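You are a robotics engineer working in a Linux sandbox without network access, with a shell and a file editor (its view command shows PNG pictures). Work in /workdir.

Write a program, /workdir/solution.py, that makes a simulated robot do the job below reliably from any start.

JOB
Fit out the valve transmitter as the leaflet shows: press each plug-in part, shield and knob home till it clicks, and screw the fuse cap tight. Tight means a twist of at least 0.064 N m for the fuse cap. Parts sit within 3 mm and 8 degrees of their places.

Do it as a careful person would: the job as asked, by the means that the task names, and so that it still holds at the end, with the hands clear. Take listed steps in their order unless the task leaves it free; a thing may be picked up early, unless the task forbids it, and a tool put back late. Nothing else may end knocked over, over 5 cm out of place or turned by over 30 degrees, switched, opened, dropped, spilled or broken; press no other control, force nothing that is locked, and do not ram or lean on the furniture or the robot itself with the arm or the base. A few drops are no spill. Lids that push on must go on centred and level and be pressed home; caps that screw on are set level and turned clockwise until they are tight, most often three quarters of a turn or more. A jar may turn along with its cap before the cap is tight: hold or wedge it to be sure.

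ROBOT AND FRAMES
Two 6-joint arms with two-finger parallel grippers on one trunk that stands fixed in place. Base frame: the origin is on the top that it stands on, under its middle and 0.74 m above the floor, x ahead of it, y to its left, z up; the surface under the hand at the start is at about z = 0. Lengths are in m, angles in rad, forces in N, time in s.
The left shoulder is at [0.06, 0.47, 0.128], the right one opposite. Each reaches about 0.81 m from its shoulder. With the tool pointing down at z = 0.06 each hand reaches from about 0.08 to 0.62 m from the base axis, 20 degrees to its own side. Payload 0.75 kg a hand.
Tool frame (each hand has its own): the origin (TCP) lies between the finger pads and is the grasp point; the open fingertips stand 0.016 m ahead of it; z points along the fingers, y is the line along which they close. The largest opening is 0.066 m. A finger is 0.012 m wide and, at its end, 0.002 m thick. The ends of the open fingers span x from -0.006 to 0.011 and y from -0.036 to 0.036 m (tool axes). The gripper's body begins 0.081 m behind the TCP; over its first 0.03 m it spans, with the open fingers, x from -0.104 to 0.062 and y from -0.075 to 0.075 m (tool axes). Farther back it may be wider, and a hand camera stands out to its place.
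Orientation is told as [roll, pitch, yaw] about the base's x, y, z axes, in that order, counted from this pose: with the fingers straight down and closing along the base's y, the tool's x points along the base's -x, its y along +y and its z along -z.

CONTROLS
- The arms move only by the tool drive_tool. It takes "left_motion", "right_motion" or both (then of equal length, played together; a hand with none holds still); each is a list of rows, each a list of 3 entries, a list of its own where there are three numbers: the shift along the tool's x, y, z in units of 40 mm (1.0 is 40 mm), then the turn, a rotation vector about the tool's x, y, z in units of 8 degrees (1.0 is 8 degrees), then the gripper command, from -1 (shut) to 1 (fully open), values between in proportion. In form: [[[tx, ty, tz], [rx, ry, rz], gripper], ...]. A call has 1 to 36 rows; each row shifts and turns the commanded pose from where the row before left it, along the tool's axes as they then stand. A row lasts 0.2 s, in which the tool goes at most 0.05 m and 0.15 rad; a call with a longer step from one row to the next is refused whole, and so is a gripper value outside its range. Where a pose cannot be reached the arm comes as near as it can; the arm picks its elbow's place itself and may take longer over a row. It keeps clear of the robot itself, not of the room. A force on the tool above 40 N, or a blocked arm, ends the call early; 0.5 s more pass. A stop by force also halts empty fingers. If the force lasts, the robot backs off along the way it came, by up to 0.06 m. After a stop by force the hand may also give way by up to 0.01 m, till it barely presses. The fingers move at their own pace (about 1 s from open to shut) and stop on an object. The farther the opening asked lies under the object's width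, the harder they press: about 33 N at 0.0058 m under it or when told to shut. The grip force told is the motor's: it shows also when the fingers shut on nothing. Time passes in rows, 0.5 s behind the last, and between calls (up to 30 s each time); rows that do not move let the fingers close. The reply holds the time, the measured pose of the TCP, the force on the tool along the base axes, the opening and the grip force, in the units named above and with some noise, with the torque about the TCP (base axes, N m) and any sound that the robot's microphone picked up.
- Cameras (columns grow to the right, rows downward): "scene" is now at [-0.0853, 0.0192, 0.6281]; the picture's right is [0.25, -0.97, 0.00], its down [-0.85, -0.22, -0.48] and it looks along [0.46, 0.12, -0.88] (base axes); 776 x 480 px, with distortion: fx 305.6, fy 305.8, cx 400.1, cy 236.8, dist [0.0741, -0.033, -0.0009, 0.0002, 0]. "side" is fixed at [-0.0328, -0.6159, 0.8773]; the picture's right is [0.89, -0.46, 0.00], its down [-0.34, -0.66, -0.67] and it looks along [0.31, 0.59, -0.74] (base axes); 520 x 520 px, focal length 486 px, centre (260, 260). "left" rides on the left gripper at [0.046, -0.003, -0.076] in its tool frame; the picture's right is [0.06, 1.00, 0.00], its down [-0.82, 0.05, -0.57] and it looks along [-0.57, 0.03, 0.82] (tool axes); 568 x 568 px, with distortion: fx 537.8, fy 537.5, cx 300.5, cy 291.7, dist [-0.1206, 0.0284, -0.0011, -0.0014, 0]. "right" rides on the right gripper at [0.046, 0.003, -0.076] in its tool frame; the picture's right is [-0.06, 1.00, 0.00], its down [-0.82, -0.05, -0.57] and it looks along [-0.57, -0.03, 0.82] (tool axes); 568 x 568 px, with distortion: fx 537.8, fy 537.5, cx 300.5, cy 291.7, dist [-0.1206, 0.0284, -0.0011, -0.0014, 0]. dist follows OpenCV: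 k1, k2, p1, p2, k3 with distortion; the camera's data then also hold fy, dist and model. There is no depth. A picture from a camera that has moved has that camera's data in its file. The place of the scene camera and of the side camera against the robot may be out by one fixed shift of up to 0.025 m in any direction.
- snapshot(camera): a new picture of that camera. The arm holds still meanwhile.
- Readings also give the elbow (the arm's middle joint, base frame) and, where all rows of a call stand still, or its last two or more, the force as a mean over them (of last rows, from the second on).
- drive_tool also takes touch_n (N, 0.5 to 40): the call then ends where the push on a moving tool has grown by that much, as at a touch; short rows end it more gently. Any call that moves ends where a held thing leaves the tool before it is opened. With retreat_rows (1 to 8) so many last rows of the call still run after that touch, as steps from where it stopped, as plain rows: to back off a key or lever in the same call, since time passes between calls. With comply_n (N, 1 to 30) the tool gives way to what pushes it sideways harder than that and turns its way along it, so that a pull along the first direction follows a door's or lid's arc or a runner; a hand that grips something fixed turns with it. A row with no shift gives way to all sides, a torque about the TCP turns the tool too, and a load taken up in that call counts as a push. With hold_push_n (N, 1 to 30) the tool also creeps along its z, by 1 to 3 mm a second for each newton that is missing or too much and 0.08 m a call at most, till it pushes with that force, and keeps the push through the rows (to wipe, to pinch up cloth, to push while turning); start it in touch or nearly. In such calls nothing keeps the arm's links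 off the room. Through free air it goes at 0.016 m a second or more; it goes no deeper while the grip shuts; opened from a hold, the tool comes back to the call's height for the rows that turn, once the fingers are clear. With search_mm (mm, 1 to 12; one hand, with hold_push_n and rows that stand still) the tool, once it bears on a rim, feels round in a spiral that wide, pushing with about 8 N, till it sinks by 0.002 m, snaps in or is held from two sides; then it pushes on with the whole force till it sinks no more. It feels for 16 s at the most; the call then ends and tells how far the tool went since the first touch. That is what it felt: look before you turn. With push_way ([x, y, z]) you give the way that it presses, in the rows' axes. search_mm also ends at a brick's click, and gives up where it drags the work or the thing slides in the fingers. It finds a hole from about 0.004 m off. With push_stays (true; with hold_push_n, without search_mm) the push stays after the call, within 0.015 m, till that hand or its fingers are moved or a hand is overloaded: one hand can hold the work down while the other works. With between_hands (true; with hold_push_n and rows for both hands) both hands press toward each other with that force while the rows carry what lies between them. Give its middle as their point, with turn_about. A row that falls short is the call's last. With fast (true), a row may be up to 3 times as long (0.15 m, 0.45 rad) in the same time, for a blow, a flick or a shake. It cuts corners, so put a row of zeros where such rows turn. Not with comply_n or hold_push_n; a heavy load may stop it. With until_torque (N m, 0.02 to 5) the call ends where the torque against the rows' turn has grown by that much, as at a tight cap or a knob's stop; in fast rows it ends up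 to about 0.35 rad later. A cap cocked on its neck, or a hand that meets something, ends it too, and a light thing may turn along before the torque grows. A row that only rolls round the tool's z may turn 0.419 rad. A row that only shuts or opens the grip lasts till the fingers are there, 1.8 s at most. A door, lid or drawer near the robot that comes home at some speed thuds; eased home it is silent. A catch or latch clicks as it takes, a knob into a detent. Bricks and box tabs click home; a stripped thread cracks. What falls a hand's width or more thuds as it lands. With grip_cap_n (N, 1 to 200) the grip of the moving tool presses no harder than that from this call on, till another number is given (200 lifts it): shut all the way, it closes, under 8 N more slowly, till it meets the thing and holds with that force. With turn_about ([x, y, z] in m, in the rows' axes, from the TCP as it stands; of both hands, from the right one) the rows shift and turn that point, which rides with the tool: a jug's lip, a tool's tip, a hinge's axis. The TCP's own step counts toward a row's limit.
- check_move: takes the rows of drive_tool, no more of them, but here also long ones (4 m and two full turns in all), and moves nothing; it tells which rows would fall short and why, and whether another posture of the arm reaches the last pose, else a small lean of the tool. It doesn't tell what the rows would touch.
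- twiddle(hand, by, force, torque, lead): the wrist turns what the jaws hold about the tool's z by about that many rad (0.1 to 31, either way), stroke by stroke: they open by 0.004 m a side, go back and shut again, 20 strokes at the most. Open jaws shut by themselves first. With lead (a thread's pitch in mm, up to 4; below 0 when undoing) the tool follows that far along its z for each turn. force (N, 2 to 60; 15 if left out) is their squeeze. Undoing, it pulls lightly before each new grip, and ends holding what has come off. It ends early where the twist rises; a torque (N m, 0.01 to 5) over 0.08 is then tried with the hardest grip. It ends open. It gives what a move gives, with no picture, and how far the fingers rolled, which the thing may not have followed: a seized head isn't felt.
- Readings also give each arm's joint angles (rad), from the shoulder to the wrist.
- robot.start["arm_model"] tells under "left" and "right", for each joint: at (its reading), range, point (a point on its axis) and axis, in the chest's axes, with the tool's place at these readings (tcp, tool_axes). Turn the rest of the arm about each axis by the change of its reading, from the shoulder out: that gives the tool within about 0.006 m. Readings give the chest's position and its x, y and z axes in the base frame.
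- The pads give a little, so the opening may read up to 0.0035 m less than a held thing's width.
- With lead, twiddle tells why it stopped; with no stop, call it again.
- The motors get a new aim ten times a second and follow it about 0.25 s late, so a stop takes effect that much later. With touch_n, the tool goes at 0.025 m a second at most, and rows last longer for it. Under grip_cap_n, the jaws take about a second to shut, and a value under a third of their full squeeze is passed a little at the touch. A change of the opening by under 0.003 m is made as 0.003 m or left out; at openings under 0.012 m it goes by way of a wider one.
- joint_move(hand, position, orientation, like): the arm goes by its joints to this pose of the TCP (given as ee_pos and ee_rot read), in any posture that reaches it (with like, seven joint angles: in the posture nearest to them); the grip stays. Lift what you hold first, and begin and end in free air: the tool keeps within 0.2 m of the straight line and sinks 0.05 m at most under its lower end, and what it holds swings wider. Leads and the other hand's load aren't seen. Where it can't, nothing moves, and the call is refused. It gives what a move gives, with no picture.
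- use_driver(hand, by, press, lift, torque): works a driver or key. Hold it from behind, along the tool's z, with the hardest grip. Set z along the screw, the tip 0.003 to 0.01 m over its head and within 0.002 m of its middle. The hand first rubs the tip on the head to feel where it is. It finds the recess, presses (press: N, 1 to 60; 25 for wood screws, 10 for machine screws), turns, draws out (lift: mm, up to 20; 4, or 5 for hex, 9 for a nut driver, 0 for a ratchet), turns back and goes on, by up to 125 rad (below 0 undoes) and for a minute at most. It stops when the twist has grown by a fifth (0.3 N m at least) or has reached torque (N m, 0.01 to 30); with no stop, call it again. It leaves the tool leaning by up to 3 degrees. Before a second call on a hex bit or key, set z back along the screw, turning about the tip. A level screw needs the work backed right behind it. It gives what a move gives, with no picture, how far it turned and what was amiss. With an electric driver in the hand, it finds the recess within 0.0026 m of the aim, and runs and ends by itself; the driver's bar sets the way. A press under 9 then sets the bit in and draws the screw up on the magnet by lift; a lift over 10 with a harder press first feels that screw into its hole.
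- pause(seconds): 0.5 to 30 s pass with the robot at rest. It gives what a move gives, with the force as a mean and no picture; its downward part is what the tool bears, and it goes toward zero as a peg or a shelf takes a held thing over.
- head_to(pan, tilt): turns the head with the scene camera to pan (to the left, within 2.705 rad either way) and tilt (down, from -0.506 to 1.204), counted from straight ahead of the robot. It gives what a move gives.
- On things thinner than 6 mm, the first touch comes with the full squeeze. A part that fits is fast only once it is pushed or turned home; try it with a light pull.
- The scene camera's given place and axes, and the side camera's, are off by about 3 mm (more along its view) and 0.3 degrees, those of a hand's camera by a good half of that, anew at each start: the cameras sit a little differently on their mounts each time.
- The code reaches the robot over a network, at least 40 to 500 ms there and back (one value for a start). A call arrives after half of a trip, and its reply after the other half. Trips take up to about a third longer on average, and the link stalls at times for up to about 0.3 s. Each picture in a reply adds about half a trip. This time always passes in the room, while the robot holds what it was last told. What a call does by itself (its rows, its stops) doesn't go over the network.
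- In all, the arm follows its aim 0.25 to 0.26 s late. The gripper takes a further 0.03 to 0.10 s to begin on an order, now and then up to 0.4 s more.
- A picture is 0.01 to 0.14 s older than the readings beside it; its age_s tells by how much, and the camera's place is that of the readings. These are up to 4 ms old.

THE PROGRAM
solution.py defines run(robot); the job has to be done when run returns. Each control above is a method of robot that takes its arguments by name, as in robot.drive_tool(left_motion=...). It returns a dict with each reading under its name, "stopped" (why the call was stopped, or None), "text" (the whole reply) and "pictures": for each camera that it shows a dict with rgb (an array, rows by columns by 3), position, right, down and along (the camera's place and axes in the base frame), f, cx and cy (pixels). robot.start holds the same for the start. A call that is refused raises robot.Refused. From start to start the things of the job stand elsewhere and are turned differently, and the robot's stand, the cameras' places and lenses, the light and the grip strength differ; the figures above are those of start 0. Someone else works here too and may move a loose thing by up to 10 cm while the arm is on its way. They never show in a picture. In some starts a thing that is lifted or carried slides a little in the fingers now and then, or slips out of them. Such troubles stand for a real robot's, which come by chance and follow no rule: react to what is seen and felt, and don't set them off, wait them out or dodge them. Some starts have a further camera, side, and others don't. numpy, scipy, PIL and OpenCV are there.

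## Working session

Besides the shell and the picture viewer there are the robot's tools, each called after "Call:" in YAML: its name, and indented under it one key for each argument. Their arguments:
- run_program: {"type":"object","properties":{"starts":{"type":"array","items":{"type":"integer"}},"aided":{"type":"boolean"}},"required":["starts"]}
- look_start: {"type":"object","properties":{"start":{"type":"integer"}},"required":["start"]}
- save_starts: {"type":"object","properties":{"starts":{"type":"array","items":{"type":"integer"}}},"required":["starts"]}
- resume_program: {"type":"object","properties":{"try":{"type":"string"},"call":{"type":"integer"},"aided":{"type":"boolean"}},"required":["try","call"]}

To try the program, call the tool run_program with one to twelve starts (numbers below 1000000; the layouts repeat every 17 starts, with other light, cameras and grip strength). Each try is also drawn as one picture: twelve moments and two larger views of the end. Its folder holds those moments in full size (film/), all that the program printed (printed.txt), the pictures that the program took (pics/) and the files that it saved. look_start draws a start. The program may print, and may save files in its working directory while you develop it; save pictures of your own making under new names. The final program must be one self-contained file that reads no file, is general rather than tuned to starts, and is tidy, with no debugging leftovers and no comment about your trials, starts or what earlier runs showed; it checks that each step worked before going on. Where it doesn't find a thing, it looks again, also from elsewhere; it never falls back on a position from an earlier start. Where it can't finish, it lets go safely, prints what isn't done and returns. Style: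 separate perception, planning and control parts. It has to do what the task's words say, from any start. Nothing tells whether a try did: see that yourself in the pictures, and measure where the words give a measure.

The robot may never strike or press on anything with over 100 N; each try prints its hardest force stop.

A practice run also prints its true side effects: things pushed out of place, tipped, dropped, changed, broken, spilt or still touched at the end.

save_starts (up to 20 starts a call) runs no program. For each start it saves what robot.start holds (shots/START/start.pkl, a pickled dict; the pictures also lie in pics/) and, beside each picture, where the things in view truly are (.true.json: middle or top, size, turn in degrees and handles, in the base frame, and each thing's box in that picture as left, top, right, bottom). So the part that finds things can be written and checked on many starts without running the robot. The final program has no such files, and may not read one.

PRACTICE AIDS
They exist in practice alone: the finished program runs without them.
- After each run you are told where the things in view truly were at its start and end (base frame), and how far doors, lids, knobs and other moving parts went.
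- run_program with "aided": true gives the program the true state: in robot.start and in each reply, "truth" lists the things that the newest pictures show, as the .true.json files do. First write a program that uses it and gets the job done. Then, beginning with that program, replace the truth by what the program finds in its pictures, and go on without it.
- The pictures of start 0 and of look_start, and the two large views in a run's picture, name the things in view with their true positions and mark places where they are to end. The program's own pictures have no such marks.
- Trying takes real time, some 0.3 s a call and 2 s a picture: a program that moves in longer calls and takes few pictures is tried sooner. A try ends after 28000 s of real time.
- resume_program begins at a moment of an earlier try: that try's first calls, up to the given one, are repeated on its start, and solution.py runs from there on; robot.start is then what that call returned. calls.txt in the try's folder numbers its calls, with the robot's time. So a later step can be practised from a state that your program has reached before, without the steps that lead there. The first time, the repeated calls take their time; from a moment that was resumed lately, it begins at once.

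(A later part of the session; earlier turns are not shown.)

```bash
cd /workdir && for d in runs/02[3-9]* runs/03*; do [ -f $d/out.txt ] || continue; n=$(grep -c "^MOVE" $d/out.txt); [ $n -gt 8 ] || continue; echo "$d moves $n: $(grep -E "TROUBLE|ADAPT" $d/out.txt | sed -e 's/TROUBLE the//' -e 's/  */ /g' | cut -c1-44 | uniq | head -7 | tr '\n' '|')"; done; cat dev/errs.py; sed -n 1,140p src/e_parts.py
```

```text
runs/023_start1 moves 12:  ADAPT [-13.8 -0. -6.4 0.8 144.8 -4.8]| ADAPT [-3.2 -0.1 -1.5 1.1 0.6 -1.4]| ADAPT [ -6.4 -0.2 6.3 2. -411.6 -5.6]|re is nowhere to put the small valve| ADAPT [ -0.5 -0.3 1.7 -0.6 -395.7 -1.6]|re is nowhere to put the small valve| ADAPT [ -1.1 -0.2 0.6 1.1 -400.6 -1.7]|
runs/023_start7 moves 11:  ADAPT [-11.9 0.1 -9.1 0.6 62.2 1.7]| ADAPT [ 10.6 -0.1 10.5 1.3 -73.4 -2.1]| output valve has slipped out of the fingers| ADAPT [ -2.9 0. -4.2 2.8 -16. 4.2]| ADAPT [ -7. 0.1 6.7 1.4 489.9 1.1]|TROUBLE something is under the cooler| ADAPT [ 8.7 0.1 -3.9 -1.4 65. 1.1]|
runs/024_start2 moves 18:  ADAPT [ 2.7 -0.2 -3.9 2.1 15.9 -3.5]| ADAPT [ 0.7 0. 3.8 2.4 49.3 -3.6]| ADAPT [ 3. -0. 2.6 0. 0. -0. ]| small valve does not go in| ADAPT [ -3.4 -0.1 4.4 -4.3 -21.9 -2.9]| ADAPT [-2.7 0. 3.3 -4.6 -5.4 -3.7]| ADAPT [-3. -0. 4. -4.7 1.4 -3.7]|
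runs/024_start7 moves 29:  output valve has slipped out of the fingers| ADAPT [ 0.1 0. -4.3 1.7 -6. -0. ]| ADAPT [-6.5 0. 4.8 -0. -5.5 -0.6]| fingers have missed the fuse|
runs/027_start7 moves 16: 
runs/028_start7 moves 19: 
runs/033_start7 moves 9: 
runs/034_start17 moves 22:  ADAPT [-3. -0.2 -1.6 0.1 62.8 3.8]| ADAPT [ 1.6 -0.1 3.4 0.1 -65.7 -1.9]| ADAPT [ 8.6 -0.1 -7.8 1.3 -221.1 -0.1]|
runs/034_start20 moves 28: 
runs/034_start21 moves 14: 
runs/034_start23 moves 26:  ADAPT [ 2.4 -0.2 -3.9 0.8 22.4 -2.3]| ADAPT [ 1.3 -0.1 -4.3 -4.3 -3.7 5.3]| ADAPT [-1.6 -0.2 -2.6 -6.7 4.3 -3.6]|
runs/035_start21 moves 33:  ADAPT [ 0.2 0. 3.1 -3.5 -1.9 -9.6]| ADAPT [ 2.5 0.1 -1.7 1.2 1.4 -1.2]| shield does not go in| ADAPT [ 1.5 -0. -6.1 -1.6 -1.9 2.1]|
runs/035_start22 moves 35: 
runs/035_start27 moves 36:  ADAPT [ -0.8 0. 3.5 -1.3 -89.3 -1.2]| ADAPT [-3.4 0.1 -2.9 -0.3 25.5 -2.4]| ADAPT [ 2.9 -0.1 1.1 1.1 6.2 -0.8]| ADAPT [-3.4 -0.1 -2.3 -0.5 -9.7 -0.7]| ADAPT [-1.3 -0.1 2.7 0.1 10.7 -3.8]| fingers do not get down to the knob| ADAPT [-3.4 0. 10.1 -0. 26.2 -0. ]|
runs/035_start31 moves 20:  ADAPT [-0.6 -0. -3.4 3.1 7.4 4.2]| fingers do not get down to the cooler| left arm does not get through|
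runs/037_start25 moves 26: 
runs/037_start26 moves 31:  ADAPT [-0.5 -0.1 1.7 -0.7 71.8 0.9]| ADAPT [-1.5 0.1 1.3 1.7 70.5 1.4]| shield does not go in| relay has slipped out of the fingers|
runs/037_start28 moves 26:  fingers have missed the cooler| ADAPT [ 2.9 -0.2 -6.7 1.7 0.4 0.5]|
runs/037_start38 moves 29:  ADAPT [ 5.3 -0. -9. 0.7 -5.1 -0.5]|
runs/037_start48 moves 30:  ADAPT [-4.1 -0.1 -2.3 -0.4 23.5 -3.3]| ADAPT [ 2.3 -0.3 -6.7 1.2 -11.6 1.1]| ADAPT [ 2.5 -0.1 -9.1 -0.3 -23. 1.5]| ADAPT [-10. -0.5 -6.3 14.2 -94.9 -15.1]|
import sys,re,glob,numpy as np
for r in sys.argv[1:]:
  for f in sorted(glob.glob('/workdir/runs/%s*/out.txt'%r)):
    L=[];kind='';sl=''
    for l in open(f):
        if l.startswith('MOVE'):kind=' '.join(l.split('[')[0].split()[3:])
        if l.strip().startswith('slide'):sl=l.split('down')[0].strip()
        m=re.match(r'\s+TRUE (\w+) #(\d+) \[(.*?)\] \((\w+), (.*?)\) (.*)',l)
        if m:L.append((m[1],int(m[2]),np.array(m[3].split(),float),float(m[4]) if m[4]!='None' else np.nan,float(m[6]),kind,sl))
    if not L:continue
    med=np.median([x[2] for x in L],0);print(f.split('/')[-2],len(L),med)
    for t,n,e,tt,te,k,sl in L:
        big=t=='held' and re.search(r'slide (-?[\d.]+) \[(.*?)\]',sl);big=big and (abs(float(big[1]))>2 or np.abs(np.array(big[2].split(),float)).max()>1.2)
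        if abs(tt-te)>3 or np.linalg.norm(e-med)>4 or big:print('   ',t,n,k,(e-med).round(1),tt,te,sl if t=='held' else '')


# ======================================================================
# The parts, in mm: the origin at the middle of the foot, z up the part
# ======================================================================

def turned_outline(profile, circles, cores):
    """A round part from its profile of (radius, height) pairs, its circular edges and its opaque lengths."""
    outline = Outline()
    for lower, upper in zip(profile, profile[1:]):
        if upper[1] - lower[1] > 1.8:
            outline.flank(0, 0, lower, upper, int(np.hypot(*np.subtract(upper, lower)) / 2.2) + 1)
    for radius, height in circles:
        outline.circle(0, 0, height, radius, int(2.4 * radius) + 4)
    for radius, bottom, top in cores:
        outline.tube(0, 0, bottom, top, 0, radius)
    return outline


def valve_outline(profile, circles, cores, plate):
    radius, bottom, top = plate
    outline = turned_outline(profile, circles, cores + [plate])
    outline.flank(0, 0, (radius, bottom + 2), (radius, top - 2), int((top - bottom) / 4))
    return outline


def can_outline(half_x, half_y, height, seam=None):
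    outline = Outline()
    outline.block((-half_x, -half_y, 0), (half_x, half_y, height), 1.5, 1.8)
    if seam:
        outline.rectangle(0, 0, seam, half_x, half_y, 3)
    return outline


def marks_on(body, pins=(), pin_length=0, rings=()):
    """Details that show at one end of a part only: pins at (x, y) places, and rings of (radius, height)."""
    outline = Outline()
    outline.tubes, outline.boxes = body.tubes, body.boxes
    for x, y in pins:
        outline.line((x, y, -0.8), (x, y, -pin_length), 4)
    for radius, height in rings:
        outline.circle(0, 0, height, radius, 20)
    return outline


def pin_ring(radius):
    return [(radius * np.cos(angle), radius * np.sin(angle)) for angle in np.arange(16) * np.pi / 8]


@dataclass
class Kind:
    """What a kind of part looks like and where it can be held."""
    name: str
    half: tuple         # half its size along x and y
    height: float
    pins: float
    is_round: bool
    lies: bool          # how it is usually found
    outline: Outline
    colours: list       # (from height, to height, colour)
    marks: Outline = None

    @property
    def bulk(self):
        return self.height * self.half[X] * self.half[Y]


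# Colours as the logarithm of red to green, blue to green and brightness, against the table's; then the leeway of each.
ORANGE = (0.51, -0.41, -0.43), (0.14, 0.17, 0.4)
BROWN = (0.19, 0.02, -0.9), (0.1, 0.1, 0.35)
GLASS = (-0.09, 0.17, -0.42), (0.05, 0.06, 0.25)
SILVER = (-0.07, 0.18, 0.1), (0.05, 0.06, 0.7)
BLACK = (-0.06, 0.15, -1.0), (0.08, 0.09, 0.4)
GREEN = (-0.74, -0.32, -0.5), (0.35, 0.2, 0.35)
STEEL = (-0.06, 0.17, 0.1), (0.06, 0.08, 0.7)
MAROON = (0.76, 0.14, -0.42), (0.3, 0.1, 0.45)
CREAM = (-0.02, 0.02, 0.41), (0.05, 0.07, 0.35)
CRYSTAL_COLOURS = {"red": ((0.87, 0.12, -0.43), (0.35, 0.1, 0.45)), "yellow": ((0.1, -0.95, 0), (0.08, 0.45, 0.45)),
                   "blue": ((-0.41, 0.8, -0.3), (0.25, 0.3, 0.45))}


def describe_kinds():
    coil = turned_outline([(15, 1.6), (15, 21), (15.7, 21), (15.7, 55), (15, 55), (15, 58.4)],
                          [(13.4, 0), (15, 1.6), (15, 58.4), (13.4, 60)], [(13.4, 0, 60), (15, 1.6, 58.4)])
    output = valve_outline([(16.4, 1.5), (16.4, 21.2), (15.7, 21.2), (18, 27.5), (18, 74), (12.9, 82.8), (6.3, 85.2),
                            (4.4, 85.2), (4.4, 95)], [(14.9, 0), (16.4, 1.5), (16.4, 21.2), (3.9, 95.2), (15.5, 31.6),
                                                      (15.5, 68.7)],
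                           [(14.9, 0, 2), (16.4, 1.5, 21.2), (3.9, 85, 95.2)], (11.1, 31.6, 68.7))
    small = valve_outline([(10.5, 1.2), (10.5, 37.5), (5.4, 44.4), (2.1, 47.7)], [(9.3, 0), (9.1, 8.2), (9.1, 33.3)],
                          [(9.3, 0, 3)], (6.7, 8.2, 33.3))
    shield = turned_outline([(15.5, 0), (15.5, 59.5)], [(15.5, 0), (15.5, 59.5)], [(15.5, 0, 59.5)])
    cooler = turned_outline([(12.9, 1), (12.9, 18)], [(12.9, 18), (12.9, 1), (8, 18)], [(12.9, 0, 18)])
    fuse = turned_outline([(5, 1), (5, 37)], [(4.3, 38), (5, 28.4), (5, 9.6), (5, 1)], [(5, 1, 37), (4.3, 0, 38)])
    cap = turned_outline([(12.3, 0), (12.3, 20), (13.1, 20), (13.1, 31)], [(12.3, 0), (13.1, 31)],
                         [(12.3, 0, 20), (13.1, 20, 31)])
    knob = turned_outline([(15.8, 0), (15.8, 2.3), (11.8, 2.3), (11.8, 21)], [(15.8, 0), (15.8, 2.3), (11.8, 21)],
                          [(15.8, 0, 2.3), (11.8, 0, 21)])
    relay, crystal = can_outline(14, 14, 37, 7), can_outline(4.5, 9.5, 24)
    crystal_pins = marks_on(crystal, [(0, side * y) for side in (-1, 1) for y in (5.5, 6.7)], 4)
    kinds = [
        Kind("coil", (15.8, 15.8), 60, 7, True, True, coil, [(4, 56, ORANGE)], marks_on(coil, pin_ring(9), 7)),
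        Kind("output valve", (18, 18), 95.2, 9, True, True, output, [(4, 18, BROWN), (35, 65, GLASS)]),
        Kind("cooler", (12.9, 12.9), 18, 0, True, False, cooler, [(16, 18, SILVER)]),
        Kind("small valve", (10.5, 10.5), 47.7, 6.5, True, True, small, [(12, 30, GLASS)],
             marks_on(small, pin_ring(6), 6.5)),
        Kind("shield", (15.5, 15.5), 59.5, 0, True, True, shield, [(5, 55, BLACK)], marks_on(shield, rings=[(5.6, 59.5)])),
        Kind("relay", (14, 14), 37, 7, False, True, relay, [(1.5, 5.5, BLACK), (10, 34, GREEN)]),
        Kind("fuse", (5, 5), 38, 0, True, False, fuse, [(30, 37, STEEL)]),
        Kind("fuse cap", (13.1, 13.1), 31, 0, True, False, cap, [(20, 31, MAROON)]),
        Kind("knob", (15.8, 15.8), 21, 0, True, False, knob, [(18, 21, CREAM)])]
    kinds += [Kind(name + " crystal", (4.5, 9.5), 24, 4, False, True, crystal, [(4, 20, colour)], crystal_pins)
              for name, colour in CRYSTAL_COLOURS.items()]
    return {kind.name: kind for kind in kinds}


KINDS = describe_kinds()
PART_COUNTS = {name: 1 for name in KINDS} | {"output valve": 2, "cooler": 2, "small valve": 3, "shield": 3, "knob": 2}


def resting_pose(kind, posture):
    """A part's pose on a table, with the middle of its footprint at the origin."""
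    if posture == "standing":
        return np.eye(4)
    if posture == "upside down":
        return shift(z=kind.height * MM) @ spin(X, np.pi)
    if posture == "lying":
        return shift(-kind.height / 2 * MM, 0, kind.half[X] * MM) @ spin(Y, np.pi / 2)
    return shift(-kind.height / 2 * MM, 0, kind.half[Y] * MM) @ spin(Y, np.pi / 2) @ spin(Z, np.pi / 2)


def postures_of(kind):
    """The ways in which a part can rest on the table, the usual one first."""
    postures = ["lying", "standing"] if kind.lies else ["standing", "lying"]
    if not kind.name.endswith("valve") and kind.name != "fuse":
        postures.append("upside down")
    return postures + ["on edge"] * (kind.half[X] != kind.half[Y])


# Round parts that are thinner in places: radius, from height, to height.
STEPPED = {"output valve": [(18, -9, 84), (4.5, 84, 95.2)], "knob": [(11.8, 0, 21), (15.8, 0, 2.3)]}
```

```bash
cd /workdir && export OMP_NUM_THREADS=1 && sed -n 140,240p src/e_parts.py; python dev/errs.py 037 035_start27 | cut -c1-130
```

```text
STEPPED = {"output valve": [(18, -9, 84), (4.5, 84, 95.2)], "knob": [(11.8, 0, 21), (15.8, 0, 2.3)]}


def part_solids(kind, pose):
    if not kind.is_round:
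        return [Solid.box(pose, *[(-half * MM, half * MM) for half in kind.half], (-kind.pins * MM, kind.height * MM))]
    posts = STEPPED.get(kind.name, [(kind.half[X], -kind.pins, kind.height)])
    return [Solid.post(pose, *np.array(post) * MM) for post in posts]


def part_balls(kind, pose):
    """Balls that cover a part."""
    radius = (kind.half[X] if kind.is_round else np.hypot(*kind.half) * 0.9) * MM
    ends = np.array([(0, 0, -kind.pins * MM + 0.6 * radius), (0, 0, kind.height * MM - 0.6 * radius)])
    return ball_row(*move_points(pose, ends), int(kind.height * MM / radius) + 2, radius)


@dataclass(eq=False)
class Part:
    kind: Kind
    pose: np.ndarray
    posture: str
    score: float = 0.0
    certainty: float = 1.0  # how well its foot is known from its top
    seat: "Seat" = None     # where it stands on the chassis, if it does
    misfits: Counter = field(default_factory=Counter)       # how often each seat has failed to take it

    @property
    def middle(self):
        return (self.pose @ (0, 0, self.kind.height / 2 * MM, 1))[:3]

    @property
    def is_upright(self):
        return abs(self.pose[Z, Z]) > 0.7

    def solids(self):
        return part_solids(self.kind, self.pose)

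    def overlaps(self, other):
        """Whether the two could not both be there."""
        small, big = sorted((self, other), key=lambda part: part.kind.bulk)
        spine = move_points(small.pose, np.linspace(0.1, 0.8, 7)[:, None] * (0, 0, small.kind.height * MM))
        return big.solids()[0].distance(spine).min() - min(small.kind.half) * MM < -0.004


# Where the fingers may hold each kind: from height, to height, and the widths there along y and along x.
HOLDS = {"coil": (3, 58, (31, 31)), "output valve": (28, 73, (36, 36)), "cooler": (2, 18, (25.8, 25.8)),
         "small valve": (3, 37, (21, 21)), "shield": (2, 59, (31, 31)), "relay": (2, 36, (28, 28)),
         "fuse": (2, 37, (10, 10)), "fuse cap": (3, 31, (25.5, 25.5)), "knob": (5, 21, (23.5, 23.5))}
HOLDS |= {name + " crystal": (1, 23, (19, 9)) for name in CRYSTAL_COLOURS}
# Where the fingertips press on each kind from above: the height, and the opening between them.
PRESSES = {"coil": (60, 12), "output valve": (85, 14), "cooler": (18, 12), "small valve": (45, 9), "shield": (59.5, 18),
           "relay": (37, 12), "knob": (21, 12)} | {name + " crystal": (24, 0) for name in CRYSTAL_COLOURS}
# Kinds whose members look alike, though each may latch on one of their seats only.
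PAIRED = ("shield", "knob")


@dataclass(eq=False)
class Seat:
    """Where a part is to stand, in mm on the chassis: its foot, and the foot's height at the rim it has to pass."""
    kind: str
    x: float
    y: float
    z: float
    rim: float
    clear: float = 0        # the height of whatever the part has to be lowered over first
    clicks: bool = True

    @property
    def depth(self):
        return (self.rim - self.z) * MM

    @property
    def lift(self):
        """How far above the seat the part is free to move sideways."""
        return (max(self.rim + KINDS[self.kind].pins, self.clear) - self.z) * MM

    def pose(self, chassis):
        return chassis @ shift(self.x * MM, self.y * MM, self.z * MM)


def leaflet_steps():
    """The seats in the order in which the leaflet fills them."""
    def inside(kind, socket, clicks=True):
        return Seat(kind, *socket[:2], KINDS[kind].pins - 1, socket[-1], clicks=clicks)

    seats = [inside("coil", COIL_SOCKET)] + [inside("output valve", socket) for socket in OUTPUT_SOCKETS]
    seats += [Seat("cooler", *socket[:2], 93.5, 103.3, clicks=False) for socket in OUTPUT_SOCKETS]
    seats += [inside("small valve", socket) for socket in SMALL_SOCKETS]
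    seats += [Seat("shield", *socket[:2], -1, socket[-1], 54) for socket in SMALL_SOCKETS]
    seats += [inside("relay", RELAY_SOCKET), inside("fuse", FUSE_HOLDER, False)]
    seats += [Seat("fuse cap", *FUSE_HOLDER[:2], 18.8, FUSE_HOLDER[-1], 38, False)]
    seats += [inside(colour + " crystal", socket) for colour, socket in CRYSTAL_SOCKETS.items()]
    return seats + [Seat("knob", *shaft[:2], 4.6, shaft[-1]) for shaft in SHAFTS]
037_start25 91 [ 0.6  1.5 -0.4]
    ref 126 coil lying [-3.   1.2  2.6] 90.0 90.186 
    held 128 coil lying [-2.9  1.9  2.3] 90.0 90.601 slide 0.0 [0. 0.] 0.527 0.527 0.527
    held 130 coil lying [-3.3  1.9 -2.9] 0.0 0.081 slide 0.0 [0. 0.] 0.472 0.472 0.472
    held 142 coil lying [-3.2  2.  -1.8] 0.0 0.355 slide 0.0 [0. 0.] 0.578 0.578 0.578
    pre 280 small valve lying [-3.1 -4.4  0.1] 90.0 90.484 
037_start26 112 [ 2.8 -0.1 -0.7]
    held 122 coil lying [ 1.5 -1.1  4.1] 93.0 93.033 slide 3.0 [0.5 0.5] 0.352 0.185 0.352
    held 519 shield lying [-0.2  0.   1. ] 180.0 0.049 slide 0.0 [0. 0.] 0.337 0.337 0.353
    held 526 shield lying [-0.4  0.1  1.8] 179.0 1.017 slide 0.0 [0. 0.] 0.463 0.463 0.463
    held 535 shield lying [-1.1 -0.3  0.1] 177.0 3.707 slide 3.0 [ 1. -2.] 0.347 0.017 0.348
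    held 537 shield lying [-1.   0.   0.4] 179.0 0.039 slide 0.0 [0. 0.] 0.619 0.619 0.619
    held 623 relay lying [  3.9  -1.8 -24.1] 168.0 89.852 slide 0.0 [0. 0.] 0.044 0.044 0.113
037_start28 87 [ 1.3  1.5 -0.6]
    ref 577 relay lying [-3.5 -2.5  0. ] 90.0 90.708 
    held 804 red crystal racked [-1.3  0.8  6.9] 1.0 0.198 slide 0.0 [-4.  6.] 0.264 0.174 0.269
    held 806 red crystal racked [-1.2  1.1  6.7] 1.0 0.264 slide 0.0 [0. 0.] 0.449 0.449 0.449
037_start38 106 [-0.4  0.1 -0.8]
    held 493 shield lying [-1.5 -1.  -0.9] 1.0 1.179 slide 1.5 [-2.  1.] 0.397 0.163 0.397
    held 620 relay lying [-1.9  0.5 11.9] 1.0 0.94 slide -1.5 [-4.5  8.5] 0.364 0.2 0.364
    held 623 relay lying [ 0.   1.5 11.7] 0.0 0.327 slide 0.0 [0. 0.] 0.361 0.361 0.361
037_start39 20 [ 1.75  0.7  -0.6 ]
037_start48 83 [ 2.   0.4 -0.1]
    held 154 output valve lying [ 0.5  1.1 -0.7] 1.0 0.193 slide 0.0 [3.5 3. ] 0.217 0.091 0.217
    held 328 small valve lying [-2.2 -0.9  8.3] 1.0 0.498 slide 0.0 [-3.   7.5] 0.125 0.033 0.125
    held 331 small valve lying [-1.2 -1.   9.1] 1.0 0.25 slide 0.0 [0. 0.] 0.204 0.204 0.204
    held 611 relay lying [22.2  0.5 15.6] 67.0 1.175 slide -1.5 [-1.5 10.5] 0.219 0.035 0.225
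    held 614 relay lying [-0.1 -8.8 17.8] 76.0 4.901 slide -6.0 [10.5  6. ] 0.145 0.044 0.145
    held 617 relay lying [10.1  0.9 15.7] 71.0 0.219 slide 0.0 [0. 0.] 0.295 0.295 0.303
    pre 655 relay racked [ 7.4 -1.1  1.8] 118.0 8.327 
    pre 657 relay racked [ 7.2 -0.6  1.8] 118.0 7.293 
    pre 659 relay racked [ 7.6 -1.   1.8] 118.0 7.894 
    pre 661 relay racked [ 7.5 -1.3  1.8] 118.0 8.254 
    pre 663 relay racked [ 7.5 -0.9  1.8] 118.0 8.489 
    pre 665 relay racked [ 7.7 -1.4  1.9] 118.0 7.182 
    pre 667 relay racked [ 7.4 -1.2  1.8] 118.0 7.929 
    pre 669 relay racked [ 7.  -1.   1.8] 118.0 6.495 
    pre 671 relay racked [ 7.6 -0.9  1.8] 118.0 8.196 
    pre 673 relay racked [ 7.5 -1.3  1.8] 118.0 8.692 
    pre 675 relay racked [ 7.  -1.1  1.7] 118.0 7.184 
    pre 677 relay racked [ 7.7 -0.9  1.9] 118.0 7.767 
    pre 679 relay racked [ 7.7 -1.   1.9] 118.0 7.805 
    pre 681 relay racked [ 7.4 -1.2  1.8] 118.0 8.107 
035_start27 100 [ 1.   -3.2  -0.45]
    pre 125 coil lying [7.6 0.9 0.8] 90.0 89.908 
    ref 135 coil lying [8.2 0.8 0.4] 90.0 90.479 
    held 137 coil lying [8.1 0.1 0. ] 90.0 90.791 slide 0.0 [0. 0.] 0.487 0.487 0.487
    held 169 small valve lying [-5.  -1.1 -0.2] 92.0 91.787 slide 1.5 [ 0. -2.] 0.327 0.219 0.327
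    pre 179 output valve lying [ 7.4 -2.5  1.4] 90.0 90.25 
    ref 188 output valve lying [ 7.3 -2.5  1.6] 90.0 90.338 
    held 190 output valve lying [ 7.1 -1.8  1.2] 90.0 90.037 slide 0.0 [0. 0.] 0.489 0.489 0.489
    pre 210 output valve lying [3.4 3.2 1.2] 90.0 90.304 
    ref 218 output valve lying [4.8 3.  0.6] 90.0 89.81 
    held 220 output valve lying [4.5 2.4 0.6] 85.0 86.684 slide 0.0 [0. 0.] 0.189 0.189 0.271
    held 222 output valve lying [ 7.6 -1.1  0.2] 89.0 88.721 slide 0.0 [0. 0.] 0.337 0.337 0.337
    held 224 output valve lying [ 7.1 -1.1  0.6] 91.0 90.161 slide 0.0 [0. 0.] 0.471 0.471 0.471
    pre 234 output valve lying [ 6.9 -1.5  0.8] 92.0 90.59 
    pre 236 output valve lying [ 6.9 -1.4  1.2] 92.0 91.08 
    ref 245 output valve lying [ 6.8 -0.7  1.2] 92.0 91.475 
    held 247 output valve lying [ 7.  -1.2  0.4] 92.0 91.658 slide 0.0 [0. 0.] 0.423 0.423 0.423
    held 249 output valve lying [ 3.7  1.5 -0.4] 0.0 0.393 slide 0.0 [0. 0.] 0.22 0.22 0.225
    held 282 cooler standing [2.6 3.1 0.2] 1.0 0.561 slide 0.0 [0. 0.] 0.412 0.412 0.412
    pre 299 cooler standing [ 6.4  2.3 -0.1] 0.0 0.119 
    ref 307 cooler standing [ 6.3  2.5 -0.2] 0.0 0.133 
    held 309 cooler standing [ 6.2  3.1 -0.7] 0.0 0.094 slide 0.0 [0. 0.] 0.41 0.41 0.415
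    pre 324 small valve lying [-4.7 -2.9 -0. ] 90.0 90.211 
    ref 334 small valve lying [-4.6 -2.5  0.2] 90.0 89.236 
    held 336 small valve lying [-4.2 -2.1 -0.1] 90.0 88.65 slide 0.0 [0. 0.] 0.222 0.222 0.225
    held 371 small valve lying [ 0.8 -1.  -0.2] 7.0 0.574 slide 0.0 [2.  4.5] 0.136 0.048 0.136
    held 373 small valve lying [ 0.5 -0.2 -1.4] 7.0 0.308 slide 0.0 [0. 0.] 0.289 0.289 0.289
    held 419 small valve lying [-5.1 -0.6  1.2] 90.0 89.939 slide 0.0 [0. 0.] 0.322 0.322 0.326
    pre 429 small valve lying [-5.1  0.2  0. ] 90.0 90.006 
    ref 437 small valve lying [-5.   0.1 -1. ] 90.0 90.906 
    held 439 small valve lying [-5.  -1.3 -1.2] 90.0 91.197 slide 0.0 [0. 0.] 0.358 0.358 0.359
    ref 514 shield lying [-3.3  2.9  0.2] 90.0 89.967 
    held 518 shield lying [-4.4 -0.7 -0.7] 90.0 89.802 slide 0.0 [0. 0.] 0.606 0.606 0.606
    pre 528 shield lying [-4.8 -0.6  0.6] 90.0 90.07 
    ref 537 shield lying [-4.7 -0.5 -0.1] 90.0 89.988 
    held 539 shield lying [-4.3 -0.4 -0.4] 90.0 90.063 slide 0.0 [0. 0.] 0.463 0.463 0.463
    pre 565 shield lying [-3.7  2.1  1. ] 90.0 90.091 
    ref 573 shield lying [-3.8  1.8  0. ] 90.0 89.976 
    held 577 shield lying [-5.  -0.5 -0.8] 90.0 89.651 slide 0.0 [0. 0.] 0.542 0.542 0.542
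    pre 587 shield lying [-4.7 -0.6  0.4] 90.0 90.082 
    ref 595 shield lying [-5.2 -1.4 -0.7] 90.0 90.017 
    held 597 shield lying [-4.3 -1.8 -0.7] 90.0 90.059 slide 0.0 [0. 0.] 0.662 0.662 0.662
    pre 621 relay lying [ 5.3 -3.6  0.2] 90.0 90.266 
    ref 631 relay lying [ 4.8 -3.  -0.1] 90.0 90.59 
    held 633 relay lying [ 5.5 -2.1  0.6] 90.0 90.285 slide 0.0 [0. 0.] 0.471 0.471 0.471
    held 862 red crystal racked [ 3.9  1.6 -1.2] 0.0 0.531 slide 0.0 [1.  1.5] 0.21 0.077 0.223
    pre 947 blue crystal lying [-4.3  1.   1.2] 90.0 89.997 
    ref 955 blue crystal lying [-4.   1.7  1. ] 90.0 90.013 
```

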